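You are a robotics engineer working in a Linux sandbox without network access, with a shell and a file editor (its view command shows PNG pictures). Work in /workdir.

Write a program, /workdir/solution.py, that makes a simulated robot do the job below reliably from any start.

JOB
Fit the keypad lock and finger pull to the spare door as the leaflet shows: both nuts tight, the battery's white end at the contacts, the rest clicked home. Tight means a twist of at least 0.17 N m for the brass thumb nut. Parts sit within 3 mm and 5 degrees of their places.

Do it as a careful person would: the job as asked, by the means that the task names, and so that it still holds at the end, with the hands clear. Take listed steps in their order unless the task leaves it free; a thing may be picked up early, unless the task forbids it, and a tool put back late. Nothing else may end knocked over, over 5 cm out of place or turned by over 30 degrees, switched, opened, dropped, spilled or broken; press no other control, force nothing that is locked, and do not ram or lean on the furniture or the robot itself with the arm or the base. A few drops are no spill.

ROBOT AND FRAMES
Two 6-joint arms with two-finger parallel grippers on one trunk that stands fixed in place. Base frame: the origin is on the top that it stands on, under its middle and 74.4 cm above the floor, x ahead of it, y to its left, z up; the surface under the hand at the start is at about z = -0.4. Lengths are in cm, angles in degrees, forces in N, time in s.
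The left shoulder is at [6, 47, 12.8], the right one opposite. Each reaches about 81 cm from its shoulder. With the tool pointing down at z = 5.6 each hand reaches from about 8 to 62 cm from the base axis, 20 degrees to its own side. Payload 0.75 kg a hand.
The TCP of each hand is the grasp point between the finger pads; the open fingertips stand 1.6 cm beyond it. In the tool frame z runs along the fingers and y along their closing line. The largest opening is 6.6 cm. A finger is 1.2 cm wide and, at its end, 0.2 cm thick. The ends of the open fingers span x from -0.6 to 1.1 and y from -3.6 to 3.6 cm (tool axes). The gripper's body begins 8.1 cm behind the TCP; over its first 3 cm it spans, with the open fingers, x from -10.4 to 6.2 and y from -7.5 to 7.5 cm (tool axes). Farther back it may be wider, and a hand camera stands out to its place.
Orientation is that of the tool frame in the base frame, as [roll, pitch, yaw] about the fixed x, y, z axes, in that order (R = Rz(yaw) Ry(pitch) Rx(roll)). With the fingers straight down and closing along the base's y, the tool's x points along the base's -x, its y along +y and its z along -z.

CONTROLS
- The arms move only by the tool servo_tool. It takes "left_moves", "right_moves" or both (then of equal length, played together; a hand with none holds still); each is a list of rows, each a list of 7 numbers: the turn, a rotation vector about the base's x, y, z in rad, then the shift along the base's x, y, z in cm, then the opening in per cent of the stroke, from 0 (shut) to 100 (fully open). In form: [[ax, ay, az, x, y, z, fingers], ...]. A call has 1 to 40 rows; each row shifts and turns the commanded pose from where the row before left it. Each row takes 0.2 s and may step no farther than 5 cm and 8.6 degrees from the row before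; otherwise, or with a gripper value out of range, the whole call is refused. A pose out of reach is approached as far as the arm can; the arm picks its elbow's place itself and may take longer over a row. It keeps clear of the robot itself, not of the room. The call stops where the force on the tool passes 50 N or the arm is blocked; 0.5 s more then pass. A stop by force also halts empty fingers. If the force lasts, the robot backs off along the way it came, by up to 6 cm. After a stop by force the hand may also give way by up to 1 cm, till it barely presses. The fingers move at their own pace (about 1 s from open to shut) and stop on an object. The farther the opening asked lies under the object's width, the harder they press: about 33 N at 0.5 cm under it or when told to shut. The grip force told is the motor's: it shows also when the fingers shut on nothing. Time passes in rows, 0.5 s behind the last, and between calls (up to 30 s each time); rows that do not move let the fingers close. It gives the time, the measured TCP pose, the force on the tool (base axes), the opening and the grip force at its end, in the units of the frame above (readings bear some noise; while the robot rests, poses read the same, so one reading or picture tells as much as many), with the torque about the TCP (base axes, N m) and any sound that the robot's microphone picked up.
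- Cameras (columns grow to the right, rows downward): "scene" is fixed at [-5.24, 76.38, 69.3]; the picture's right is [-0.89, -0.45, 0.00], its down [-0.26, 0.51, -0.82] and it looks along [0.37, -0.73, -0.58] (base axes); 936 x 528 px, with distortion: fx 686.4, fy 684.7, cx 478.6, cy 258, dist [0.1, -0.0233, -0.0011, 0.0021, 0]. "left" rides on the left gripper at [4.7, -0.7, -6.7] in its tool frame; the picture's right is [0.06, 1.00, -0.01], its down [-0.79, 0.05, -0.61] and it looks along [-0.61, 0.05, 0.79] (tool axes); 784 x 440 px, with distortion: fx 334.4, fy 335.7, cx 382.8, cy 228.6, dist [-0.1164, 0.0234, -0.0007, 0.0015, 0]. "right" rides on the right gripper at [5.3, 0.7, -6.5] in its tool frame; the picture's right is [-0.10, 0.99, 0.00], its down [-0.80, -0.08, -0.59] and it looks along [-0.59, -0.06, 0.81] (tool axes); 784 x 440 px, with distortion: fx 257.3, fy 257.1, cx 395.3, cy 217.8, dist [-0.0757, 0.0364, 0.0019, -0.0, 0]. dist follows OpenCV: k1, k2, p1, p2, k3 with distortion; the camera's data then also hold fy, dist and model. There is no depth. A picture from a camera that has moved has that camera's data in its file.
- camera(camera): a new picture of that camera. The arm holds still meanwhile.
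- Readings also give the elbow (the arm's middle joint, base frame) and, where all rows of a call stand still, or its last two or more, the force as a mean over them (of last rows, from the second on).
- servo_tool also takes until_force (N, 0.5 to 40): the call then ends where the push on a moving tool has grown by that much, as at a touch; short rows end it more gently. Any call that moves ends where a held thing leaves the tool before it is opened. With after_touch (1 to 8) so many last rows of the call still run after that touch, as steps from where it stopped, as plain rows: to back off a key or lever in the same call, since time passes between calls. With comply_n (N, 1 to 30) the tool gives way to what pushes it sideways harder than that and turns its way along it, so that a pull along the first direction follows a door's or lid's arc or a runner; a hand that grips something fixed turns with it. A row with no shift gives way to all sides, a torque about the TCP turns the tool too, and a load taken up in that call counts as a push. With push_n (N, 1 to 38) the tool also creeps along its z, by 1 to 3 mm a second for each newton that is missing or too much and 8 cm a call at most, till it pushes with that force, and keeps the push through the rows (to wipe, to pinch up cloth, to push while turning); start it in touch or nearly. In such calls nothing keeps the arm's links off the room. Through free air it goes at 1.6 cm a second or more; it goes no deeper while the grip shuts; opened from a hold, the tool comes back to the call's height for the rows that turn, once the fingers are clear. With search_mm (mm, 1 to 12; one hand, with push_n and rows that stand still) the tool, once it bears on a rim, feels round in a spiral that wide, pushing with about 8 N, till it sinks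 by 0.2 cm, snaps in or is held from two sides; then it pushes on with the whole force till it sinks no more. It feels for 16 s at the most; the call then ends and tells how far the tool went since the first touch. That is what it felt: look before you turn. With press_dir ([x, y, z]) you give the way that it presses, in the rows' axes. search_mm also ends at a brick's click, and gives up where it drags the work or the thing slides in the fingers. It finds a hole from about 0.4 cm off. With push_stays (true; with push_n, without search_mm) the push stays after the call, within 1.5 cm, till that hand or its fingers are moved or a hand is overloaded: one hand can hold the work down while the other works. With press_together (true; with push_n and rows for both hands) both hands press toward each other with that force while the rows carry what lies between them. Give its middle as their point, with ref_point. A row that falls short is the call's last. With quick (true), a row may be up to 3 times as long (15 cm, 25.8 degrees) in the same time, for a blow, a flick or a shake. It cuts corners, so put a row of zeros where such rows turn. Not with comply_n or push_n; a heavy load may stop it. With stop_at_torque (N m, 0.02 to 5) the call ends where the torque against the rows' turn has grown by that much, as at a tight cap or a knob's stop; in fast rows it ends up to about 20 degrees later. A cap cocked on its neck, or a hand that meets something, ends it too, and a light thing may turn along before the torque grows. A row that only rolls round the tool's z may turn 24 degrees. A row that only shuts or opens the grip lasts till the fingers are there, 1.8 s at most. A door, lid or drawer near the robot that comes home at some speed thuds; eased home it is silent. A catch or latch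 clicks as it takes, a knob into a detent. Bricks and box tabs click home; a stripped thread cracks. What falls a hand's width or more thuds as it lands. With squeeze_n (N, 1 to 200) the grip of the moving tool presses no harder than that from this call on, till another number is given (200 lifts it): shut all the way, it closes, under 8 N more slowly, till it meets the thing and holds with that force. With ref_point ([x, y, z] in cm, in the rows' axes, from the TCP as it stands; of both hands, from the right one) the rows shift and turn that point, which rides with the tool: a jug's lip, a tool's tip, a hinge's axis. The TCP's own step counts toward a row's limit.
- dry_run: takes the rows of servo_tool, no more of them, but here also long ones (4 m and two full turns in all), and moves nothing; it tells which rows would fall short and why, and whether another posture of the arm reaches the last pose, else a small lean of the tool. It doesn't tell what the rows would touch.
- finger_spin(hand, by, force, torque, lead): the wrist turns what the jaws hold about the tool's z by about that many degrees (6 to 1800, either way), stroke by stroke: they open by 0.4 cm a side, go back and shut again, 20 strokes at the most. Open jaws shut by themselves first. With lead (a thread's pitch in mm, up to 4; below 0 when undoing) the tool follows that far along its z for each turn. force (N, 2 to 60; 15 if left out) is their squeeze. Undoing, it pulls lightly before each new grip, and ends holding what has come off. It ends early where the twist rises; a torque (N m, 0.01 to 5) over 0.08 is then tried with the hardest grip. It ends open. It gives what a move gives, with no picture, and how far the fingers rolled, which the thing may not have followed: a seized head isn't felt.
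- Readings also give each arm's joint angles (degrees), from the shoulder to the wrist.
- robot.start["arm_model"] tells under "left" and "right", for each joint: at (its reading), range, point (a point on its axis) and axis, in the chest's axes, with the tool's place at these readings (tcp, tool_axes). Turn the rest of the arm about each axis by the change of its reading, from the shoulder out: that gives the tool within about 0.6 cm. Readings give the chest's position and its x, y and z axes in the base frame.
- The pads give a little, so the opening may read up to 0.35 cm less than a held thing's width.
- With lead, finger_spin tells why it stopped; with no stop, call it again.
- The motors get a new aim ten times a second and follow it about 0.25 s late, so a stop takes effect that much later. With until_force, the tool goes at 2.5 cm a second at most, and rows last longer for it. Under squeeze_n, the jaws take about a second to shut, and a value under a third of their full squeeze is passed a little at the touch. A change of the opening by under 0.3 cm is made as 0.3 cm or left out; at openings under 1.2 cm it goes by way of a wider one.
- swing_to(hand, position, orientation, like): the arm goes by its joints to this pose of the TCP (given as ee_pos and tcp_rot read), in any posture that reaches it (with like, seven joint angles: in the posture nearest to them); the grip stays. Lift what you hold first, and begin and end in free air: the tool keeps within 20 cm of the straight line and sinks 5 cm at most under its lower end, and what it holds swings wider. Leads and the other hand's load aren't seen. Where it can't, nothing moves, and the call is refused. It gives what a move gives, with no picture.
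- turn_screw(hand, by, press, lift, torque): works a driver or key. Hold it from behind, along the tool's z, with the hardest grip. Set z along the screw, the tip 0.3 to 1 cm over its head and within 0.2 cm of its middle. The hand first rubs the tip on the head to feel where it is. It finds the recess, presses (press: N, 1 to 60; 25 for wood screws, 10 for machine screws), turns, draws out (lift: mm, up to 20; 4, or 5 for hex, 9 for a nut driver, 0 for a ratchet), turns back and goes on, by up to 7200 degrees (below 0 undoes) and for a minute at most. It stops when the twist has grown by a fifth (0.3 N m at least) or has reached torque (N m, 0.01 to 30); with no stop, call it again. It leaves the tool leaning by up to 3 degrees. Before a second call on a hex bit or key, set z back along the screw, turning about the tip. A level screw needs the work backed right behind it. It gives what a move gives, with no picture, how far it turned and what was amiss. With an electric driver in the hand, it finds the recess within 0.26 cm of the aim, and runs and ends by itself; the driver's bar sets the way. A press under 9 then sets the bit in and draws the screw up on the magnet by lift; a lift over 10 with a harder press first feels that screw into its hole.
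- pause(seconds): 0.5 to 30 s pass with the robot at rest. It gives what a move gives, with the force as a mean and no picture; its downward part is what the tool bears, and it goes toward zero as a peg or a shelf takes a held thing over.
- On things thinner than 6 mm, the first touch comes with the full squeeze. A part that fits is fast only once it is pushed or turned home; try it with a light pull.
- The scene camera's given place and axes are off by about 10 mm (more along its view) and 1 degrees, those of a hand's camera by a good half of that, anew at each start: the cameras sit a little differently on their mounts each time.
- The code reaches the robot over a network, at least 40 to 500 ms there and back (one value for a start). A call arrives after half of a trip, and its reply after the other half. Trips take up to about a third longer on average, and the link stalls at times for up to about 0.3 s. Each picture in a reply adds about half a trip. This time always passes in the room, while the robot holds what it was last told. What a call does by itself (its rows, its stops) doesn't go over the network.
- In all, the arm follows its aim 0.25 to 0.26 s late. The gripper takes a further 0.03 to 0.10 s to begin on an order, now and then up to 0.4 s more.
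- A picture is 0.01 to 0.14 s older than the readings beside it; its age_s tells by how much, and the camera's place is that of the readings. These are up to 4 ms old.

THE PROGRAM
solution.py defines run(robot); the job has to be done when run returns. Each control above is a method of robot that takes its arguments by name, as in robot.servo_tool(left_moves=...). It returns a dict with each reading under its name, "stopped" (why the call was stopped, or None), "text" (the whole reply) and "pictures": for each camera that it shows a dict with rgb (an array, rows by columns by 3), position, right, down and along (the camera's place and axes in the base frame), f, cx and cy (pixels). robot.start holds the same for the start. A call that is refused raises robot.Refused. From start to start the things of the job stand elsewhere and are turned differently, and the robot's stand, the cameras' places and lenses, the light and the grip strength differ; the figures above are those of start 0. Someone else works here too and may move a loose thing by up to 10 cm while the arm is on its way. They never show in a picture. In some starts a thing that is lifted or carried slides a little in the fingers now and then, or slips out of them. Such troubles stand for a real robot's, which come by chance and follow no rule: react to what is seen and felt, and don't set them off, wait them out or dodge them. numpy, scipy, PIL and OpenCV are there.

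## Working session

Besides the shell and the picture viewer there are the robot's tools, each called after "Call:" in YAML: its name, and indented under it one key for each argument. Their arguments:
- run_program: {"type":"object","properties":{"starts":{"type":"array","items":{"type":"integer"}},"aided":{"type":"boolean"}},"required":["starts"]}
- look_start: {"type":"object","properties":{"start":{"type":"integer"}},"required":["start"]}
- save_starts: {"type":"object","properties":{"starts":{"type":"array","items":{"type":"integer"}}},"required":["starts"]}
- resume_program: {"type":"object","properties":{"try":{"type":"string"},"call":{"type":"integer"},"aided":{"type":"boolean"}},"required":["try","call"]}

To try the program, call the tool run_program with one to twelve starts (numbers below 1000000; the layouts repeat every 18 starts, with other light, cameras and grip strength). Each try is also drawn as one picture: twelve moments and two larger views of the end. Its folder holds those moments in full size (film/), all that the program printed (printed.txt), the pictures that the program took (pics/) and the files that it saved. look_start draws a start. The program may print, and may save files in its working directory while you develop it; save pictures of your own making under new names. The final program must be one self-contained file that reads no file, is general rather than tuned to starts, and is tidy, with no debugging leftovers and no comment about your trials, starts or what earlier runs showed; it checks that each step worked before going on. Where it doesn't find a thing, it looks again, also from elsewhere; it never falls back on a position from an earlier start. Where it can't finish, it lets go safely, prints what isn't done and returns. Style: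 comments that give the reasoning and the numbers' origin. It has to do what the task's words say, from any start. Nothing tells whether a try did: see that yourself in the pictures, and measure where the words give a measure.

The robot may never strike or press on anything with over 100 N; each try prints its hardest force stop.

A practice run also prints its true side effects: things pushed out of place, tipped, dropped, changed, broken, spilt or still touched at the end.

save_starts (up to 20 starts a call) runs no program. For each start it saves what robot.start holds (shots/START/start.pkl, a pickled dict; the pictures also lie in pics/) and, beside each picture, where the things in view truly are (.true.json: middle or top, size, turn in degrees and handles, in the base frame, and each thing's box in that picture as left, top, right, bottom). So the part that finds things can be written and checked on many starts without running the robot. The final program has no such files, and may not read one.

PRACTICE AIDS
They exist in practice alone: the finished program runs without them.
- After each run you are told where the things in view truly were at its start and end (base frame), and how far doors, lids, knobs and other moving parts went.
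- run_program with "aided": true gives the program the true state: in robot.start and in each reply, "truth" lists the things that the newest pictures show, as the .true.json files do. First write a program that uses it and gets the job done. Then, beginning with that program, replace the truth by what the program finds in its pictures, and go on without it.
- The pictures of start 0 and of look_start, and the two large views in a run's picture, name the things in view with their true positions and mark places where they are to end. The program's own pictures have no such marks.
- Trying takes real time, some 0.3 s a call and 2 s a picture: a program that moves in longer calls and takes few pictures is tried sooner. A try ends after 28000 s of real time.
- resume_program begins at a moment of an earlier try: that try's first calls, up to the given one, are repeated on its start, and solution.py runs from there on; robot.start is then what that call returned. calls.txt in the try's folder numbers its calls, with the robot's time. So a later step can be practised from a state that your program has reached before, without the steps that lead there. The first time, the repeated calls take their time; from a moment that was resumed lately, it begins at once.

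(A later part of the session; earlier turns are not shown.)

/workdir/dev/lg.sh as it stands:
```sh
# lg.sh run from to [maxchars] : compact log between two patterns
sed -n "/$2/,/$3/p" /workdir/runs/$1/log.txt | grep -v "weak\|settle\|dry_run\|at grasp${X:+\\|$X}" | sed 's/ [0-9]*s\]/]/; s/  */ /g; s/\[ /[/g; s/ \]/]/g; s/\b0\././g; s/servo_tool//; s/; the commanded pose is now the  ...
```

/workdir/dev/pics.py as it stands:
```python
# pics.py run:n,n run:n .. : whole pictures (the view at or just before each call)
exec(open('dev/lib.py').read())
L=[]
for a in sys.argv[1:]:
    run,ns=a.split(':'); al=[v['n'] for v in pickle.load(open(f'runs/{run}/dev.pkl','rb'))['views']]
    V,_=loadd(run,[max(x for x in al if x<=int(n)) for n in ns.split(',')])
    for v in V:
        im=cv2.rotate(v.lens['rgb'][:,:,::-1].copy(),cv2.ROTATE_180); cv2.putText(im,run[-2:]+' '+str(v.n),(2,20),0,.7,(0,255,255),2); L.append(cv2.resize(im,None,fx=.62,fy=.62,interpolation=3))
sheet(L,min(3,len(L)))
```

```bash
cd /workdir && cat src/g_hands.py
```

```text
# ------------------------------------------------------------------------------------------
# Handling: looking, travelling, taking and putting down.
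# ------------------------------------------------------------------------------------------

PARK = (28, 38, 30, 0)
# For the left hand, mirrored for the right: x, y, z, turn, opening. Together these show the
# bench on that side and the door, and the fingers at several openings.
SURVEY = ((28, 38, 30, 0, 0), (42, 30, 30, 0, 0), (30, 26, 30, -60, STROKE), (26, 16, 28, -15, 4),
          (16, 24, 30, -40, STROKE), (2, 24, 30, 0, 2), (32, 38, 28, -90, 0), (24, 30, 30, 45, 0))
# How a thing may lie after a fall, as turns from upright in degrees.
FACES = [(0, 0, 0), (90, 0, 0), (-90, 0, 0), (180, 0, 0)]
LEANS = [(25, 0, 0), (-25, 0, 0), (0, 18, 0), (0, -18, 0), (55, 0, 0)]
# Poses, in a thing's own frame, that show up to 0.85 of the same edges: end for end about the cover's
# keys, the plate's frame or the battery's green, and off by a row of keys.
LOOKALIKES = {
    COVER: [at(8.2 * flip + 1.867 * rows, yaw=np.pi * flip)
            for flip in (0, 1) for rows in (-1, 0, 1) if flip or rows] + [at(yaw=np.pi)],
    PLATE: [at(2 * x, yaw=np.pi) for x in (0, Plate.FRAME_X)],
    BATTERY: [at(2 * x, yaw=np.pi) for x in (-0.175, -0.75)],
}
KIT = (COVER, PULL, PLATE, STAND, BATTERY, NUT, NUT, KNOB)  # the plainest to see come first


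class Hands:
    def __init__(self, robot):
        self.world = World()
        self.arms = {hand: Arm(robot, self.world, hand) for hand in SIDE}
        self.fitted = []  # the spots of the parts that are on the door for good
        self.unproven = []  # where searches have ended since the fingers last got hold of a thing
        self.variants = {hand: cycle((0, 1, -1)) for hand in SIDE}
        _D.job = self  # dev

    def go_high(self, arm, x, y, z, turn):
        side = SIDE[arm.hand]
        self.travel(arm, at(x, y * side, z, turn * side * DEG) @ DOWN)

    def park(self, arm):
        if norm(arm.tool[:3, 3] * [1, SIDE[arm.hand], 1] - PARK[:3]) > 6:
            self.go_high(arm, *PARK)

    def make_way_for(self, arm):
        """The arms do not keep clear of each other by themselves."""
        for other in self.arms.values():
            if other is not arm:
                self.park(other)

    def travel(self, arm, tool):
        """Up, across and down. It crosses as low as is clear, so a slipping part falls little."""
        toward = unit(SHOULDER[arm.hand] - tool[:3, 3])[:2]
        for _ in range(8):  # beyond the arm's length, a little nearer will do
            if self.world.joints(arm.hand, at(*-0.1 * toward) @ tool) is None:
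                tool = at(*0.4 * toward) @ tool
        room, goal = Room(self.world), arm.joints(tool)
        points = hand_points(max(arm.opening, arm.width))
        if arm.held:
            points = np.vstack([points, place(arm.grip, shape_points(arm.held))])
        lowest = min(arm.tool[2, 3], tool[2, 3])
        inward = inverse(arm.hand, at(24, 26 * SIDE[arm.hand], 16, -45 * DEG * SIDE[arm.hand]) @ DOWN)
        error = arm.tool @ inv(arm.reading)
        best = -np.inf, None, None
        heights = np.arange(lowest, max(lowest, 20) + 1, 1.5)
        for stops, height in product(([goal], [inward, goal]), heights):
            course = [reading for start, end in zip([arm.q] + stops, stops)
                      for reading in arm.course(start, end, height)]
            gap = min(room.gap(place(error @ reading, points)) for reading in course[1:-1])
            if gap > best[0] + 0.2:
                best = gap, height, course
            if gap > 2.5:
                break
        gap, height, course = best
        if gap < 1: LOG("   tight travel", gap, height)  # dev
        if gap < min(room.gap(place(at(z=height - arm.tool[2, 3]) @ arm.tool, points)), 0.5) - 0.5:
            raise Setback(f"the {arm.hand} hand has no free way to {tool[:3, 3].round()}")
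        arm.rise(height - 0.5)
        # At the end of its reach the arm may stop a little short; the last line makes up for that.
        if arm.send([arm.reading] + course[1:]) and norm((arm.tool - tool)[:2, 3]) > 5:
            raise Setback(f"the {arm.hand} arm was stopped on its way")
        arm.aim = arm.reading
        if miss(tool, [1.5] * 3, 3 * DEG, arm.tool) > 1:
            arm.line(tool)

    def overview(self, arm):
        """Pictures of all that lies on this arm's side; each time from somewhat other places."""
        self.make_way_for(arm)
        views, variant = [], next(self.variants[arm.hand])
        for x, y, z, turn, opening in SURVEY:
            self.go_high(arm, x, y, z - 3 * abs(variant), turn + 12 * variant)
            if abs(opening - arm.opening) > 0.1:
                arm.set_fingers(opening)
            views.append(arm.view())
        return views

    def survey(self):
        world, views = self.world, []
        world.mounts.clear()
        for arm in self.arms.values():
            self.park(arm)
        for hand, arm in self.arms.items():
            own = self.overview(arm)
            fit = find_mount([view for view in own if view.width > 1.5], arm.stated_mount)
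            if fit.share < 0.6:
                raise Setback(f"the {hand} camera does not show its fingers")
            world.mounts[hand] = inv(fit.pose)
            for view in own:
                view.blot_fingers(world.mounts[hand])
            views += own
        if not world.find_door(views):
            raise Setback("the door was not found")
        LOG("door", world.door.value, world.bench.value[2], len(world.sightings))  # dev
        for shape in KIT:
            found = world.candidates(shape, views, world.bench.pose @ at(30), 52)
            found = [(support, T) for support, T in found if self.plausible(shape, T)]
            for batch in found[:4], found[4:16]:  # a half hidden thing has little support
                rated = [(support, world.agreement(views, shape, T, rough(T)), T)
                         for support, T in batch]
                _, share, T = max(rated or [(0, 0, None)], key=lambda item: item[0] * (item[1] - 0.5))
                LOG(shape.name, share, T is not None and (T[:2, 3], TRUTH(shape, T)))  # dev
                if share > 0.65:
                    self.note(shape, world.bench, T)
                    break

    def note(self, shape, parent, T, height_doubt=0.02):
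        """Enters a loose thing. The key is taken to be where its stand is, until it is fitted."""
        if shape is STAND and KEY not in [spot.shape for spot in self.fitted]:
            for key in self.loose(KEY):
                self.world.remove(key)
            self.note(KEY, parent, T @ at(z=Stand.KEY_FOOT))
        return self.world.add(shape, parent, T, (2, 2, height_doubt, 0.5))

    def loose(self, *shapes):
        return [spot for spot in self.world.present if spot.shape in shapes and spot not in self.fitted]

    def mates(self, shape):
        """The spots that are in the same place as this shape, and so do not hide or block it."""
        return self.loose(KEY, STAND) if shape in (KEY, STAND) else []

    def plausible(self, shape, T, ignore=()):
        """Whether a thing could lie there: within reach, and neither in another nor on the leaflet."""
        room, middle = Room(self.world, ignore), place(T, [[0, 0, 2.7 if shape is KEY else 0.7]])
        return (min(norm(middle[0] - shoulder) for shoulder in SHOULDER.values()) < 76
                and middle[0, 0] > NEAR_END and room.trespass(middle) < 3.5
                and room.gap(middle) > 0 and can_stay(shape, T))

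    def look(self, arm):
        """Takes a picture and learns from the held part, the door and the fitted parts in it."""
        world, view = self.world, arm.view()
        if arm.held:
            self.check_grip(arm, view)
        for spot in [world.door] + self.fitted:
            fit = world.sight(view, spot)
            if fit.share > 0.7 and fit.count > 15:
                world.record(view, spot, fit)
            if fit.count > 5 and fit.share < 0.8: LOG("   weak", spot.shape.name, fit.count, fit.share)  # dev
        world.solve(view)
        _D.views[-1]["camera"] = world.camera(view)  # dev
        return view

    def check_grip(self, arm, view):
        """Measures how the part sits in the fingers: it may have slid, or tipped about their line.

        One picture tells little of its distance, so it is taken to have slid only up or down.
        """
        arm.check_hold()
        fresh = arm.first_grip is None
        taken = arm.grip if fresh else arm.first_grip
        slides = [0.05, 0.05, 0.08] if fresh else [0.02, 0.02, 0.2]
        doubt = np.r_[abs(taken[:3, :3].T) @ [1, 3, 6 if arm.held in (NUT, KNOB) else 1] * DEG,
                      abs((arm.tool @ taken)[:3, :3].T) @ slides]
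        best = None
        for drop, tip in product((0, 0.4, 0.8, -0.4), (0, 8, -8)):
            start = at(z=-drop) @ arm.tool @ pose(rot([0, tip * DEG, 0]), UP) @ at(z=-1) @ taken
            fit = self.world.fit([view], arm.held, start, doubt, WIDE_REACHES[2:], arm.held)
            if best is None or fit.share > best.share + 0.08:
                best = fit
            if best.share > 0.85:
                break
        else:
            doubt = [0.07] * 3 + [0.15] * 3
            fit = self.world.fit([view], arm.held, arm.tool @ arm.grip, doubt, WIDE_REACHES, arm.held)
            best = fit if fit.share > best.share + 0.15 else best
        grip = self.world.mounts[arm.hand] @ best.pose
        LOG("   grip", best.count, best.share, "change", TW(at(z=-1) @ grip @ inv(taken) @ at(z=1)))  # dev
        if best.share > 0.55:
            arm.grip = grip
            view.holding = [(arm.held, grip)]
        if fresh:
            arm.first_grip = arm.grip

    def spot_again(self, view, spot):
        """Seeks a loose thing where it was and, unless it is plainly there, farther round.

        Gives its new spot. A pose that is far from the old one has to fit clearly better.
        """
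        world, shape = self.world, spot.shape
        mates, finds = [spot] + self.mates(shape), []
        centre = at(z=spot.guess[2] - spot.value[2]) @ spot.pose

        def consider(T, start, weight):
            fit = world.fit([view], shape, start, rough(T), own=spot)
            finds.append((fit.share >= 0.6 and fit.count >= 20, weight * fit.merit, fit, T))
            finds.sort(key=lambda find: find[:2])

        consider(centre, centre, 1)
        for radius, weight in ((2.5, 1), (13, 0.7)):
            for _, T in world.candidates(shape, [view], centre, radius, mates)[:4]:
                if self.plausible(shape, T, mates):
                    T = named_like(shape, T, centre)
                    consider(T, T, weight)
            found, _, fit, T = finds[-1]
            if found and fit.share > 0.88:
                break
        for twin in LOOKALIKES.get(shape, ()):
            consider(T @ twin, world.camera(view) @ fit.pose @ twin, 0.7)
        found, _, fit, T = finds[-1]
        LOG("   again", shape.name, [(f.count, round(f.share, 2)) for _, _, f, _ in finds[::-1][:4]])  # dev
        if not found:
            self.lose(spot)
        world.remove(spot)
        spot = self.note(shape, spot.parent, T, spot.doubt[2])
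        world.record(view, spot, fit)
        world.solve(view, 3)
        return spot

    def lose(self, spot, why="is no longer where it was"):
        self.world.remove(spot)
        self.world.lost[spot.shape] = spot.pose
        raise Setback(f"the {spot.shape.name} {why}")

    def views_of(self, point, distance):
        """Pictures of a place from up to three sides, with the nearer hand."""
        arm = min(self.arms.values(), key=lambda arm: norm(point - SHOULDER[arm.hand]))
        self.make_way_for(arm)
        arm.opening = STROKE
        x, y, _ = point - SHOULDER[arm.hand]
        views = []
        for turn in (-70, 0, 70):
            with suppress(Setback):  # a side that cannot be reached is done without
                tool = at(*point, np.arctan2(y, x) + turn * DEG) @ DOWN
                views.append(self.lookout(arm, tool, distance))
        return views

    def levels(self, point, radius):
        """The heights that a thing could be lying at round this point."""
        door = self.world.door.pose
        from_middle = abs(place(inv(door), point)[:2] - Door.leaf.mean(0))
        beyond = float(max(from_middle - np.ptp(Door.leaf, axis=0) / 2))
        heights = [self.world.bench.pose[2, 3]] * (beyond > -radius) + [door[2, 3]] * (beyond < radius)
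        tops = [spot.pose[2, 3] + spot.shape.TOP for spot in self.fitted
                if spot.shape in (PLATE, COVER) and norm(spot.pose[:2, 3] - point[:2]) < radius + 8]
        return heights + tops[-1:]

    def guesses(self, shape, views, point, radius, tips):
        """Likely poses of a thing on any level, tipped by any of these turns; the best first."""
        found, mates = [], self.mates(shape)
        for height, tip in product(self.levels(point, radius), tips):
            foot = Stand.KEY_FOOT if shape is KEY and not any(tip) else 0
            centre = at(*point[:2], height + foot) @ resting(shape, rot(np.multiply(tip, DEG)))
            if can_stay(shape, centre):
                each = self.world.candidates(shape, views, centre, radius, mates)[:30]
                found += [(support, T) for support, T in each if self.plausible(shape, T, mates)][:2]
        return [T for _, T in sorted(found, key=lambda item: -item[0])]

    def leads(self, shape, last):
        """Places worth a close look: where the thing was last, then what ever wider views show."""
        if last is not None:
            point = np.r_[last[:2, 3], max(self.levels(last[:3, 3], 1))]
            yield point
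            wide = self.guesses(shape, self.views_of(point, 22), point, 18, FACES)
            yield from apart([T[:3, 3] for T in wide], 2)
        for arm in self.arms.values():
            middle = np.array([28, 20 * SIDE[arm.hand], 0])
            wide = self.guesses(shape, self.overview(arm), middle, 40, FACES[:2])
            yield from apart([T[:3, 3] for T in wide], 3)

    def examine(self, shape, point):
        """Looks closely round a point. Gives the likeliest pose of the thing, and how well it fits."""
        world, mates = self.world, self.mates(shape)
        views, found = self.views_of(point, 9 + 0.7 * radius_of(shape)), [(0, at(*point))]
        for start in self.guesses(shape, views, point, 7, FACES + LEANS)[:16]:
            fit = world.fit(views, shape, start, [0.15] * 3 + [0.7] * 3, WIDE_REACHES[:-2])
            T = world.camera(views[0]) @ fit.pose
            lying = self.settled(shape, T)
            foot = at(z=-Stand.KEY_FOOT * (shape is KEY and tilt_of(T) < 10 * DEG)) @ lying
            gap = Room(world, mates).gap(place(foot, shape_points(shape)))
            if self.plausible(shape, T, mates) and abs(gap) < 0.75:  # it has to rest on something
                found.append((world.agreement(views, shape, T, [DEG] * 3 + [0.15] * 3), lying))
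        LOG("   search", shape.name, point, sorted({(round(s * 100), round(tilt_of(T) / DEG)) for s, T in found[1:]})[::-1][:6])  # dev
        # Upside down, cover and battery are a bare outline, which fits the upright thing as well.
        credit = 0.1 if shape in (COVER, BATTERY) else 0.02
        return max(found, key=lambda item: item[0] + credit * (tilt_of(item[1]) < 30 * DEG))

    def settled(self, shape, T):
        """A thing that is seen nearly flat on one of its faces, or nearly on a surface, is just so."""
        face = max([*T[:3, :3].T, *-T[:3, :3].T], key=lambda axis: axis[2])
        if face[2] > np.cos(5 * DEG):
            T = pose(rot(np.cross(face, UP)) @ T[:3, :3], T[:3, 3])
        drop = min((level - underside(shape, T) for level in self.levels(T[:3, 3], 9)), key=abs)
        return at(z=drop) @ T if abs(drop) < 0.45 else T

    def search(self, shape):
        """Finds a thing that has fallen, was moved or was never seen, however it lies."""
        world, finds = self.world, []
        last = world.lost.get(shape)
        for point in self.leads(shape, last):
            share, T = self.examine(shape, point)
            if share > 0.55 and norm(T[:2, 3] - point[:2]) > 4:
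                share, T = self.examine(shape, T[:3, 3])
            # By chance up to 0.7 of a small thing's edges agree: so the place has to be likely too.
            away = 15 if last is None else min(norm((T - last)[:2, 3]), 15)
            repeats = min(sum(norm(T[:2, 3] - other) < 4 for other in self.unproven), 3)
            if share > (0.7 if last is None else 0.58):
                finds.append((share - 0.008 * away - 0.05 * repeats, T))
                if finds[-1][0] > 0.67:
                    break
        if not finds:
            raise Impasse(f"the {shape.name} was not found")
        _, T = max(finds, key=lambda find: find[0])
        if last is not None and max(tilt_of(T), tilt_of(last)) < 20 * DEG:
            T = named_like(shape, T, last)
        LOG("   found", T[:3, 3], TRUTH(shape, T))  # dev
        self.unproven.append(T[:2, 3])
        world.lost.pop(shape, None)
        on_door = underside(shape, T) > world.door.pose[2, 3] - 2.5
        return self.note(shape, world.door if on_door else world.bench, T, 0.1)

    def locate(self, shape):
        if shape is KEY and STAND in self.world.lost:
            self.search(STAND)
        spots = self.loose(shape)
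        return spots[-1] if spots and shape not in self.world.lost else self.search(shape)

    def lookout(self, arm, tool, distance):
        """Goes back from this pose along the camera's line of sight, or as near that as it can."""
        room, tool = Room(self.world), levelled(tool @ DOWN) @ DOWN
        margins, turns = ((0, 1.3), (3, 0.7)), (0, 30, -30, 60, -60, 120, -120, 180)
        for (leave, spare), turn, lean, back in product(margins, turns, (0, 10, 20, 30), (0.45, 0.2, 0)):
            T = (tool @ at(yaw=turn * DEG) @ pose(rot([0, -lean * DEG, 0]), 0)
                 @ at(back * distance, 0, -distance))
            hand = place(T, hand_points(STROKE))
            if (length_left(arm.hand, T) > spare and strain(arm.hand, T) < np.inf
                    and room.gap(hand) > 1.5 and room.trespass(hand) <= leave and arm.can_reach(T)):
                self.travel(arm, T)
                return self.look(arm)
        raise Setback(f"there is no room to look at {tool[:3, 3].round()}")

    def take(self, arm, spot, grasp):
        """Takes hold of a thing whose spot was just checked."""
        world, shape = self.world, spot.shape
        room = Room(world, [spot])
        # Hover with the tips just over the thing, or as much higher as the run-up needs.
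        hover = 1.2 if shape is PLATE and grasp.width > 1 else 2.2
        points = hand_points(grasp.opening)
        while hover < 6:
            q = arm.joints(spot.pose @ grasp.tool @ at(z=-hover))
            if min(room.gap(place(world.tool(arm.hand, q + share * RUN_UP), points))
                   for share in (0, 0.25, 0.5, 1)) > 0.6:
                break
            hover += 0.7
        arm.opening = grasp.opening
        self.travel(arm, spot.pose @ grasp.tool @ at(z=-hover - 1.5))
        for tolerance in (0.4, 0.1, 0.1):
            goal = spot.pose @ grasp.tool @ at(z=-hover)
            miss_of = partial(miss, goal, [tolerance, 1.5 * tolerance, 0.5], 1.5 * DEG)
            if miss_of(arm.tool) < 1:
                break
            arm.settle(goal, miss_of, 5)
            view = self.look(arm)
            fit = world.sight(view, spot, WIDE_REACHES[2:])
            LOG("   hover", fit.count, fit.share, TW(inv(spot.pose) @ world.camera(view) @ fit.pose))  # dev
            if fit.share < 0.55:
                raise Setback(f"the {shape.name} is not under the hand")
            world.record(view, spot, fit)
            world.solve(view)
        goal = spot.pose @ grasp.tool
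        arm.advance(goal)
        LOG("   at grasp", TW(inv(goal) @ arm.tool), arm.force, TRUTH(shape, spot.pose))  # dev
        if miss(goal, [0.9, 0.9, 0.8 if grasp.width else 1.5], 5 * DEG, arm.tool) > 1:
            arm.shift(-goal[:3, 2] * (hover + 3))
            raise Setback(f"the fingers did not get round the {shape.name}")
        arm.set_fingers(0)
        LOG("   shut", arm.width, TW(inv(goal) @ arm.tool), arm.force)  # dev
        # The pads centre the thing between them, and square it to them.
        off = to_twist(inv(goal) @ arm.tool) * [0, 1, shape in (NUT, KNOB), 1, 0, 1]
        grip, width = inv(grasp.tool @ from_twist(off)), grasp.width
        if tilt_of(spot.pose) > FALLEN and arm.width < width - 0.4:
            grip, width = flat_to_pads(shape, grip)
        if width and not -0.5 < arm.width - width < 0.45:
            arm.set_fingers(grasp.opening)
            arm.shift(-goal[:3, 2] * (hover + 3))
            self.lose(spot, "was missed by the fingers")
        self.unproven = []
        arm.held, arm.held_width, arm.grip, arm.first_grip = shape, arm.width, grip, None
        for taken in [spot] + (self.loose(KEY) if shape is STAND else []):
            world.remove(taken)
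        self.look(arm)

    def let_go(self, arm, spare=1.0):
        arm.held = None
        arm.set_fingers(min(arm.width + spare, STROKE))
        arm.shift(-arm.tool[:3, 2] * 2)
        arm.rise(arm.tool[2, 3] + 2.5)

    def put(self, arm, parent, T):
        """Sets the held thing down at about this pose. What will topple is sought anew."""
        shape = arm.held
        self.travel(arm, at(z=3) @ T @ inv(arm.grip))
        self.look(arm)
        goal = at(z=0.7) @ T @ inv(arm.grip)
        arm.settle(goal, partial(miss, goal, [0.4, 0.4, 0.4], 1.5 * DEG), 3)
        arm.sink((arm.tool @ arm.grip)[2, 3] - T[2, 3], 0.15)
        rest = arm.tool @ arm.grip
        LOG("   put", TW(inv(T) @ rest), tilt_of(T) / DEG, arm.force)  # dev
        if tilt_of(T) < 5 * DEG and shape is not KEY:
            self.note(shape, parent, at(*rest[:2, 3], T[2, 3], yaw_of(rest)))
        else:
            self.world.lost[shape] = rest
        arm.relax()
        self.let_go(arm, 1.4 if abs(arm.tool[2, 1]) < 0.3 else 0.5)


def rough(T):
    """The doubt, in a thing's own axes, of a first find: sure are only its height and its tilt."""
    axes = abs(T[:3, :3].T)
    return np.r_[axes @ [0.5 * DEG, 0.5 * DEG, 0.2], axes @ [0.4, 0.4, 0.15]]


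def can_stay(shape, T):
    """The plate is too flat to stay on an edge, and on edge any straight line would pass for it."""
    return shape is not PLATE or tilt_of(T) < 30 * DEG


def flat_to_pads(shape, grip):
    """The grip on a thing that lay aslant, once the pads have turned it flat to them, and its width."""
    face = max([*grip[:3, :3].T, *-grip[:3, :3].T], key=lambda axis: axis[1])
    grip = pose(rot(unit(np.cross(face, [0, 1, 0])) * np.arccos(min(face[1], 1))), 0) @ grip
    across = place(grip, shape_points(shape))[:, 1]
    return at(y=-across.min() - np.ptp(across) / 2) @ grip, np.ptp(across)


def named_like(shape, T, other):
    """Of the turns in which a thing at T looks the same, the one nearest to another pose."""
    turn = yaw_of(other) - yaw_of(T)
    return T @ at(yaw=turn - (wrap(turn, shape.period) if shape.period else 0))


def apart(points, count):
    """The first few of these points that lie well away from each other."""
    out = []
    for point in points:
        if all(norm(point[:2] - other[:2]) > 5 for other in out):
            out.append(point)
    return out[:count]


def miss(goal, shift, turn, T):
    """How far a pose is from the goal, as a multiple of the tolerances along and about its axes."""
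    twist = to_twist(inv(goal) @ T)
    return max(norm(twist[3:] / shift), abs(twist[:3] / turn).max())
```

```bash
cd /workdir && cat dev/drop.py; X="grip\|hover" W=150 bash dev/lg.sh 035_start94 "== knob" zzz 6000
```

```text
# practice only: lets parts fall during a carry
_rng=[None]; _seen={}
_travel=Hands.travel; _send=Arm.send
def _t(self,arm,tool):
    if _rng[0] is None: _rng[0]=np.random.default_rng(int(abs(arm.q).sum()*1e4)+SEED)
    arm.drop=False
    if arm.held and norm((arm.tool-tool)[:2,3])>6 and arm.held not in _seen:
        _seen[arm.held]=1; arm.drop=_rng[0].random()<PDROP.get(arm.held,0)
    try: _travel(self,arm,tool)
    finally: arm.drop=False
def _s(self,poses,**o):
    if getattr(self,'drop',False) and norm((poses[0]-poses[-1])[:2,3])>5:
        self.drop=False; k=int(_rng[0].integers(2,len(poses)+1)); _send(self,poses[:k]); LOG('DROP',self.held.name,(self.tool@self.grip)[:3,3])
        self.robot.servo_tool(**{self.hand+'_moves':[[0]*6+[min(100,(self.width+.5)/6.6*100)]]*5})
        return _send(self,[self.reading]*3)
    return _send(self,poses,**o)
Hands.travel=_t; Arm.send=_s
SEED=5; PDROP={PULL:.6,PLATE:.25,NUT:.3,BATTERY:.3,COVER:.25,KNOB:.4,KEY:.4,STAND:.3}
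[1417] == knob
[1418] fetch knob right False [12.5 -12.8 -.97] [.11 .11 2.48] r[. . 45.]
[1423] again knob [(56, .97), (54, .93)]
[1432] shut 3.00 [-.14 -.19 .01] r[.2 . .] [.23 .73 5.88]
[1438] DROP knob [14.7 -6. 6.83]
[1441] SLIP knob 3.00 .00 [14.82 -5.75 6.88]
[1441] !! the knob has slipped
[1445] == knob
[1457] search knob [14.82 -5.75 2.9] [(74, 180), (58, 101), (57, 6), (53, 8), (52, 7), (51, 102)]
[1477] search knob [8.08 -6.4 1.46] [(75, 180), (55, 12), (55, 11), (55, 7), (53, 0), (52, 9)]
[1477] found [8.04 -6.38 1.47] truth-est [-.24 -.12 -2.37] yaw 4.8 tilt 180
[1477] !! the knob cannot be got from where it lies
[1481] == knob
[1501] search knob [8.04 -6.38 -.98] [(82, 180), (59, 6), (58, 0), (57, 0), (55, 0), (54, 0)]
[1501] found [8.04 -6.4 1.47] truth-est [-.24 -.1 -2.37] yaw -16.6 tilt 180
[1502] fetch knob right False [8.04 -6.4 1.47] [. .41 .21] r[-108.5 108.5 32.2]
[1510] again knob [(45, .74), (43, .7), (45, .74)]
[1510] !! the knob cannot be got from where it lies
[1514] == knob
[1533] search knob [8.08 -6.42 -.98] [(81, 180), (61, 0), (59, 0), (57, 0), (54, 0), (52, 59)]
[1533] found [8.05 -6.41 1.47] truth-est [-.25 -.09 -2.37] yaw 74.8 tilt 180
[1534] fetch knob right False [8.05 -6.41 1.47] [-.41 . .21] r[-172.6 -. 51.1]
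[1542] again knob [(44, .73), (44, .73), (40, .66)]
[1544] !! the knob cannot be got from where it lies
[1548] == knob
[1561] search knob [8.18 -6.55 -.96] [(77, 180), (63, 0), (59, 0), (57, 0), (53, 8), (50, 18)]
[1562] tight travel -.03 9.11
[1584] search knob [8.18 -6.55 1.52] [(81, 180), (62, 5), (60, 6), (57, 7), (56, 7), (53, 6)]
[1628] search knob [32.19 14.88 7.68] [(70, 107), (64, 73), (64, 61), (60, 98), (60, 11), (57, 81)]
[1641] search knob [39.14 -.54 4.54] [(58, 53), (55, 90), (50, 90), (49, 98), (49, 26), (45, 50)]
[1660] search knob [8.1 -6.4 -.93] [(78, 180), (65, 0), (64, 0), (62, 0), (61, 0), (57, 0)]
[1709] search knob [8. -6.4 -.91] [(82, 180), (61, 0), (58, 0), (56, 5), (56, 0), (51, 0)]
[1724] search knob [42.15 -6.42 4.55] [(55, 78), (54, 102), (51, 82), (50, 26), (49, 54), (48, 100)]
[1737] search knob [43.05 -18.19 7.69] [(50, 91), (47, 38), (46, 44), (44, 170), (39, 37), (37, 32)]
[1737] found [8.07 -6.36 1.54] truth-est [-.27 -.14 -2.44] yaw -13.0 tilt 180
[1738] fetch knob right False [8.07 -6.36 1.54] [. .41 .21] r[-108.5 108.5 32.2]
[1742] again knob [(48, .79), (42, .69), (42, .69)]
[1757] shut 3.08 [.19 .03 .05] r[.2 .4 .8] [.81 -.31 2.52]
[1771] put [.06 .1 .01] r[-.2 -.3 -.3] 103.77 [1.1 .5 10.5]
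[1790] search knob [21. .15 2.89] [(73, 90), (68, 89), (66, 90), (62, 98), (59, 52), (53, 59)]
[1790] found [21.3 .47 4.52] truth-est [-1.6 -.27 -2.32] yaw 88.9 tilt 90
[1791] fetch knob right False [21.3 .47 4.52] [-. -.78 1.07] r[69.3 69.3 -69.3]
[1796] again knob [(39, .64), (37, .61), (37, .61), (20, .57)]
[1808] shut 2.98 [-.06 -.08 .14] r[.3 .2 .5] [-.71 -.25 2.53]
[1820] put [-.01 -.23 .17] r[.6 -.2 -.5] 46.65 [3.9 5.4 12.5]
[1838] search knob [20.76 .23 2.89] [(99, 0), (62, 180), (62, 49), (57, 88), (53, 88), (53, 39)]
[1838] found [21.64 .15 2.91] truth-est [-.34 -.05 -.01] yaw -.3 tilt 0
[1839] fetch knob left True [21.64 .15 2.91] [.04 -.14 2.48] r[. . -75.]
[1843] again knob [(57, .98), (54, .93)]
[1852] shut 3.00 [-.02 .03 .11] r[-.3 -.1 -.2] [.51 -2.39 4.96]
[1865] above [-.03 .06] [-.1 .05 1.55] r[-.4 . .1] [.15 -1.28 1.65]
[1874] down [.03 -.07 .12] r[-.9 -.3 .6] [.43 -1.57 12.] truth-est [-.43 -.13 .1] yaw .2 tilt 1
[1878] >  {} heard: snap
[1878] pushed [1.33 -2.39 30.17] snap
[1890] seated knob .98 [.01 .03 .1 .01] truth-est [-.39 -.13 -.01] yaw -.6 tilt 0
[1890] == key
[1891] fetch key stand right False [20.9 -31.7 -.95] [. .15 1.98] r[. . 90.]
[1896] again key stand [(60, 1.0), (60, 1.0)]
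[1905] shut 4.31 [.04 -.08 .05] r[.3 .2 .6] [.81 .7 2.27]
[1910] DROP key stand [20.51 -4.42 5.75]
[1913] SLIP key stand 4.31 2.30 [20.59 -4.25 5.75]
[1913] !! the key stand has slipped
[1917] == key
[1924] put [-.2 1.67 1.82] r[4.6 -1.3 .6] .00 [-7.3 -.7 43.3]
[1930] fetch key left True [17.48 1.53 3.61] [-. -.15 3.68] r[-. -. -90.]
[1937] again key [(25, .46), (27, .5), (27, .5), (20, .37)]
[1937] !! the key is no longer where it was
[1940] == key
[1952] search key [17.5 1.52 2.91] [(100, 90), (81, 90), (72, 102), (71, 103), (59, 163), (59, 46)]
[1952] found [17.47 .47 3.21] truth-est [-.37 1.83 -.31] yaw 2.6 tilt 90
[1953] fetch key left False [17.47 .47 3.21] [-. -1.18 2.51] r[69.3 69.3 -69.3]
[1957] again key [(21, 1.0), (21, 1.0), (27, .69)]
[1972] shut 2.28 [-.04 -.04 -.11] r[.3 -.5 .6] [-1.33 1.57 12.21]
[1983] put [-.24 -.41 .88] r[1.5 .6 .7] 45.25 [1.4 1.2 14.1]
[2001] search key [23.27 -3.26 2.92] [(56, 94), (54, 53), (54, 52), (52, 93), (49, 16), (47, 91)]
[2025] search key [23.39 -3.7 6.34] [(56, 39), (54, 163), (51, 10), (47, 22), (46, 161), (44, 30)]
[2037] search key [23.12 -17.36 6.74] [(55, 19), (46, 57), (45, 171), (44, 19), (41, 96), (40, 24)]
[2081] search key [23.43 -1.99 6.34] [(54, 39), (50, 169), (48, 9), (42, 34), (34, 163)]
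[2093] search key [24.71 -8.68 3.22] [(53, 100), (53, 32), (52, 94), (50, 180), (47, 169), (47, 7)]
[2105] search key [17.65 -.1 6.74] [(63, 37), (57, 38), (56, 19), (55, 38), (48, 169)]
[2117] search key [19.99 -5.94 2.98] [(58, 17), (57, 13), (51, 25), (48, 25), (47, 154), (47, 29)]
[2159] search key [23.58 -2.14 3.22] [(62, 90), (61, 90), (50, 88), (48, 46), (47, 46), (47, 15)]
[2172] search key [22.86 -7.83 6.34] [(48, 68), (46, 15), (44, 23), (43, 15), (42, 166), (42, 15)]
[2184] search key [40. -20.05 6.74] [(46, 0), (45, 0), (44, 0), (43, 0), (39, 98)]
[2184] found [23.65 -2.73 3.92] truth-est [-1.85 -1.67 .78] yaw -13.9 tilt 90
[2185] fetch key right True [23.65 -2.73 3.92] [. 1.39 3.18] r[-39. 39. 83.7]
[2189] again key [(68, .94), (68, .94), (30, .42), (15, .21)]
[2194] !! the key is not under the hand
[2198] == key
[2199] fetch key right True [23.88 -2.96 4.12] [. 1.39 3.18] r[-39. 39. 83.7]
[2203] again key [(68, .94), (68, .94), (26, .36), (18, .25)]
[221
```

```bash
cd /workdir && cat src/e_motion.py
```

```text
# ------------------------------------------------------------------------------------------
# Moving. Rows are relative and friction holds each joint up to a degree off its aim, so every
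# move starts from the reading and is checked by the reading. Poses here are the tool's true ones.
# ------------------------------------------------------------------------------------------

STROKE = 6.6
# A joint that is nudged sticks and then jumps; one that comes the same way each time, slowing
# down, stops alike to a tenth of a degree. The run-up is about twice each joint's dead band.
RUN_UP = np.array([2.0, -4.0, -3.0, 1.8, 1.8, 2.2]) * DEG
RUN_UP_COURSE = (0.5, 1, 1, 0.6, 0.38, 0.25, 0.17, 0.1, 0.05, 0, 0)
STIFFNESS = np.array([65, 238, 238, 73, 72, 20]) * 100.0  # N cm for each rad off a joint's aim


class Setback(Exception):
    """A step went wrong, and is worth another try."""


class Impasse(Exception):
    """The job cannot go on."""


class Arm:
    def __init__(self, robot, world, hand):
        self.robot, self.world, self.hand = robot, world, hand
        self.opening = STROKE
        # The shape in the fingers, its width, and its pose in the tool's frame: now and as taken.
        self.held = self.held_width = self.grip = self.first_grip = None
        self.fits = False  # whether that part can be fitted as it is held
        self.read(robot.start)
        self.aim = self.reading  # the commanded pose, reckoned since the hand was last free
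        picture = robot.start["pictures"].get(hand) or robot.camera(camera=hand)["pictures"][hand]
        axes = np.column_stack([picture["right"], picture["down"], picture["along"]])
        self.stated_mount = inv(self.reading) @ pose(rot(rotvec(axes)), picture["position"])

    def read(self, reply):
        hand, self.reply = self.hand, reply
        turn = Rotation.from_euler("xyz", reply[hand + "_tcp_rot"], degrees=True).as_matrix()
        self.width = reply[hand + "_gripper_width"]
        self.world.heard += str(reply.get("heard", ""))
        self.force = np.array(reply.get(hand + "_mean force", reply[hand + "_wrist_force"]))
        # Joints and pose come rounded; taken together they are finer than either.
        q = np.delete(reply[hand + "_joint angles"], 2) * DEG
        miss = to_twist(inv(forward(hand, q)[0]) @ pose(turn, reply[hand + "_ee_pos"]))
        grain = np.array([0.03 * DEG] * 3 + [0.008] * 3)
        table = np.vstack([jacobian(hand, q) / grain[:, None], np.eye(6) / (0.05 * DEG)])
        self.q = q + np.linalg.lstsq(table, np.r_[miss / grain, np.zeros(6)], rcond=None)[0]
        self.reading = forward(hand, self.q)[0]
        self.twist = -self.reading[:3, 2] @ reply[hand + "_moment"]  # against turning clockwise

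    @property
    def tool(self):
        return self.world.tool(self.hand, self.q)

    def joints(self, tool):
        q = self.world.joints(self.hand, tool)
        if q is None:
            raise Setback(f"the {self.hand} arm cannot reach {tool[:3, 3].round()}")
        return q

    def rows(self, poses, longest=(8 * DEG, 4.5)):
        opening = float(np.clip(100 * self.opening / STROKE, 0, 100))
        rows = []
        for before, after in zip(poses, poses[1:]):
            step = np.r_[rotvec(after[:3, :3] @ before[:3, :3].T), after[:3, 3] - before[:3, 3]]
            parts = int(max(norm(step.reshape(2, 3)) / longest)) + 1
            rows += [[*(step / parts).tolist(), opening]] * parts
        return rows

    def can_reach(self, tool):
        """Asks the robot whether its own body leaves room for this pose and for a run-up to it."""
        goal = self.world.joints(self.hand, tool)
        if goal is None:
            return False
        poses = self.course(self.q, goal + RUN_UP, 0)[::-5][::-1][1:]
        poses += [forward(self.hand, goal + share * RUN_UP)[0] for share in (1, -0.2)]
        rows = self.rows([self.reading] + poses, (np.pi, 100))
        text = self.robot.dry_run(**{self.hand + "_moves": rows})["text"]
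        short = re.findall(r"\d+", text.partition("(")[0])
        return "robot's body" not in text or int(short[-1]) < len(rows) - 1

    def send(self, poses, **options):
        """Shifts the arm's aim as from each of these readings to the next. Tells why it stopped."""
        rows = self.rows(poses)
        self.aim = pose(poses[-1][:3, :3] @ poses[0][:3, :3].T @ self.aim[:3, :3],
                        self.aim[:3, 3] + poses[-1][:3, 3] - poses[0][:3, 3])
        for first in range(0, len(rows), 40):
            moves = {self.hand + "_moves": rows[first:first + 40]}
            self.read(self.robot.servo_tool(**moves, **options))
            why = self.reply["stopped"] or ("out of reach" in self.reply["text"] and "out of reach")
            if why:
                self.aim = self.reading
            self.check_hold()
            if why:
                return why
        return None

    def check_hold(self):
        """The opening tells when a part has turned in the fingers, or has fallen out of them."""
        if self.held and abs(self.width - self.held_width) > 0.3:
            self.read(self.robot.pause(seconds=1.5))
            LOG("   SLIP", self.held.name, self.held_width, self.width, (self.tool @ self.grip)[:3, 3])  # dev
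            shape, self.held_width, self.fits = self.held, self.width, False
            if self.width < (1.0 if shape is STAND else 0.35):  # the stand's key may stay behind
                self.held = None
                self.world.lost[shape] = self.tool @ self.grip
            raise Setback(f"the {shape.name} has slipped")

    def move_freely(self, poses):
        why = self.send(poses)
        self.aim = self.reading
        if why:
            raise Setback(f"the {self.hand} arm was stopped: {why}")

    def relax(self):
        """Takes the aim back to where the hand is, so that it no longer presses."""
        self.send([self.aim, self.reading, self.reading])

    def press(self, point, forces):
        """Bears on a point of the tool with these forces in turn.

        An aim that merely lies deeper would also push outward, half as hard; so each joint is
        wound up by just the torque that the force needs.
        """
        local = np.array(forces) @ self.tool[:3, :3]
        torques = np.c_[np.cross(point, local), local] @ jacobian(self.hand, self.q)
        return self.send([self.aim] + [forward(self.hand, q)[0] for q in self.q + torques / STIFFNESS])

    def set_fingers(self, opening, **options):
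        self.opening = opening
        self.send([self.reading] * 3, **options)

    def shift(self, by, step=0.5, **options):
        count = int(norm(np.array(by)) / step) + 1
        return self.send([at(*np.array(by) * share) for share in np.linspace(0, 1, count + 1)],
                         **options)

    def sink(self, free, more):
        """Goes down by a distance that is free, and then by up to so much more, as long as it can.

        It rests on something once it presses with 10 N and its aim lies 0.4 cm under it; friction
        alone could give either of these, depending on the posture, but not both.
        """
        end = self.reading[2, 3] - free - more
        self.shift([0, 0, -free - 0.2], 0.2)
        for _ in range(20):
            lag = self.reading[2, 3] - self.aim[2, 3]
            if self.reading[2, 3] < end or lag > (0.4 if self.force[2] > 10 else 1.1):
                break
            self.shift([0, 0, -0.2], 0.15)

    def advance(self, tool):
        """Goes on till level with this pose, in ever shorter steps, or till it meets something."""
        for _ in range(8):
            way = (tool - self.tool)[:3, 3]
            ahead = way @ tool[:3, 2]
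            if ahead < 0.1:
                break
            self.shift(0.3 * way + tool[:3, 2] * max(0.4 * ahead, 0.13), 0.35)
            if self.force[2] > 16:  # more than friction shows as
                self.shift([0, 0, 0.25])
                break

    def turn(self, by, shift=(0, 0, 0), **options):
        shares = np.linspace(0, 1, int(norm(by) / (7 * DEG)) + 2)
        poses = [pose(rot(by * share), np.multiply(shift, share)) for share in shares]
        return self.send(poses, **options)

    def line(self, tool, step=1.5):
        goal = forward(self.hand, self.joints(tool))[0]
        twist = to_twist(inv(self.reading) @ goal)
        count = int(max(norm(twist[3:]), norm(twist[:3]) / (4 * DEG)) / step) + 1
        self.move_freely([self.reading @ from_twist(twist * share)
                          for share in np.linspace(0, 1, count + 1)])

    def within_reach(self, reading, spare):
        """The same pose, drawn in toward the shoulder till so much of the arm's length is left."""
        wrist = reading[:3, 3] - HAND * reading[:3, 2] - SHOULDER[self.hand]
        excess = norm(wrist[:2]) - np.sqrt(max((ARM_LENGTH - spare)**2 - wrist[2]**2, 1))
        return at(*(-max(excess, 0) * unit(wrist[:2]))) @ reading

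    def rise(self, height, step=1.0):
        """Straight up until the TCP is at least at this height."""
        for _ in range(5):
            missing = height - self.tool[2, 3]
            if missing < 0.1:
                return
            lifts = np.linspace(0, missing + 0.8, int(missing / step) + 3)
            self.send([self.within_reach(at(z=lift) @ self.reading, 0.4) for lift in lifts])
        raise Setback(f"the {self.hand} hand is held down")

    def course(self, start, end, height):
        """Readings from one posture to another by the joints, with the TCP no lower than height."""
        ends = [forward(self.hand, q)[0] for q in (start, end)]
        count = int(max(norm(ends[1][:3, 3] - ends[0][:3, 3]) / 2.5,
                        abs(end - start).max() / (6 * DEG))) + 3
        heights = [max(height, self.world.tool(self.hand, q)[2, 3]) for q in (start, end)]
        out = []
        for share in (1 - np.cos(np.linspace(0, np.pi, count + 1))) / 2:
            q = start + share * (end - start)
            lift = np.interp(share, (0, 1), heights) - self.world.tool(self.hand, q)[2, 3]
            # On the way the aim runs up to a centimetre ahead, and it too must stay within reach.
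            spare = np.interp(share, (0, 0.1, 0.9, 1), (0.4, 1.5, 1.5, 0.4))
            out.append(self.within_reach(at(z=lift) @ forward(self.hand, q)[0], spare))
        return out

    def settle(self, tool, miss_of, tries):
        """Repeats a run-up from above until miss_of(the tool's pose) is under 1; tells that miss."""
        goal = self.joints(tool)
        run_up = RUN_UP * [1, 1, -1 if goal[2] < 25 * DEG else 1, 1, 1, 1]  # keep the elbow bent
        aim, biases = self.q, []
        for _ in range(tries):
            # The first landing tells what to allow for; later ones are averaged against scatter.
            before, aim = aim, goal - (np.mean(biases[1:] or biases, axis=0) if biases else 0)
            course = [before] + [aim + run_up * share for share in RUN_UP_COURSE]
            self.move_freely([forward(self.hand, q)[0] for q in course])
            biases.append(self.q - aim)
            if miss_of(self.tool) < 1:
                break
        LOG("   settle", len(biases), round(miss_of(self.tool), 2))  # dev
        return miss_of(self.tool)

    def view(self):
        self.read(self.robot.pause(seconds=0.5))  # the joints creep a little after a move
        picture = self.robot.camera(camera=self.hand)["pictures"][self.hand]
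        holding = [(self.held, self.grip)] if self.held else []
        view = View(self.hand, picture, self.q, self.width, holding)
        if self.hand in self.world.mounts:
            view.blot_fingers(self.world.mounts[self.hand])
        VIEW(view)  # dev
        return view
```

```bash
cd /workdir && grep -n "" runs/035_start94/log.txt | grep -v "grip\|hover" | tail -32 | cut -c1-150; python dev/pics.py 035_start94:1906,1919,1936 2>&1 | tail -2; ls runs/035_start94/pics | wc -l
```

```text
580:[2311 4409s]    settle 1 0.09
581:[2313 4410s]    weak door 17 0.71
583:[2319 4417s]    at grasp [ 0.41 -0.32 -0.51] r[ 0.7 -0.   1. ] [  1.3 -11.6  14.8] truth-est [ 0.74 -1.56 -0.24] yaw 0.3 tilt 90
584:[2320 4419s]    shut 2.30 [ 0.27 -0.3  -0.36] r[0.8 0.1 1. ] [  0.17 -10.49  12.7 ]
586:[2322 4420s]    weak door 17 0.71
588:[2332 4446s]    settle 3 0.41
590:[2334 4447s]    above [-0.03 -0.06] [-0.   -0.02  1.65] r[-0.  -0.1  0.3] [-0.8 -0.4  1.6]
592:[2340 4453s]    down [0.09 0.08 1.03] r[-1.   0.4  0.1] [-0.81 -2.49  9.95] truth-est [-0.36 -0.12 -0.04] yaw 0.5 tilt 2
593:[2346 4468s]    settle 4 0.78
595:[2348 4469s]    above [0, 0.7] [-0.05  0.73  1.69] r[ 0.5  0.2 -0. ] [0.05 1.85 2.74]
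597:[2355 4476s]    down [0.23 0.97 1.28] r[ 1.7 -0.2 -0.3] [-0.11  0.31  8.37] truth-est [-0.41 -0.13 -0.08] yaw -0.1 tilt 1
598:[2355 4476s]    gauge [ 0.    0.08 -0.23]
599:[2359 4485s]    settle 2 0.92
601:[2361 4486s]    above [-0.09 -0.11] [-0.14 -0.17  1.57] r[-1.3  0.4  0. ] [0.28 1.38 2.55]
602:[2369 4495s]       > servo_tool {} heard: snap
604:[2372 4497s]    weak keypad cover 49 0.78
605:[2372 4497s]    down [0.02 0.02 0.01] r[ 0.7 -0.1 -0.4] [-0.65  0.25  5.65] truth-est [-0.4  -0.16  0.1 ] yaw 0.0 tilt 1
606:[2372 4497s]    pushed [-0.65  0.25  5.65] snap
607:[2382 4512s]    weak knob 27 0.66
608:[2386 4518s]   seated key 1.00 [ 0.02  0.05  0.01 -0.01] truth-est [-0.4  -0.19  0.06] yaw 0.2 tilt 0
609:[2386 4518s] == return stand
610:[2387 4518s]  fetch key stand right True [17.48  1.52  2.88] [0.   0.15 1.98] r[ 0.  0. 90.]
611:[2391 4522s]    again key stand [(59, 1.0), (15, 0.21), (12, 0.17), (7, 0.17)]
612:[2392 4522s]  fetch key stand right True [21.39 -5.17  2.87] [0.   0.15 1.98] r[ 0.  0. 90.]
613:[2396 4527s]    weak keypad cover 30 0.58
614:[2396 4527s]    again key stand [(72, 1.0), (72, 1.0)]
615:[2399 4536s]    settle 2 0.22
617:[2404 4541s]    at grasp [ 0.09 -0.14 -0.03] r[ 0.2  0.1 -0.1] [0.2 1.5 2.6] truth-est [-0.26 -0.13  0.06] yaw 0.7 tilt 0
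618:[2405 4543s]    shut 4.31 [ 0.05 -0.07  0.05] r[0.  0.1 0. ] [0.29 1.63 4.42]
621:[2415 4558s]    settle 1 0.29
622:[2418 4562s]    put [-0.02 -0.   -0.06] r[-0.1 -0.3  0. ] 0.00 [-5.5 -4.8 32. ]
623:[2426 4577s] cpu 819.43
788
```

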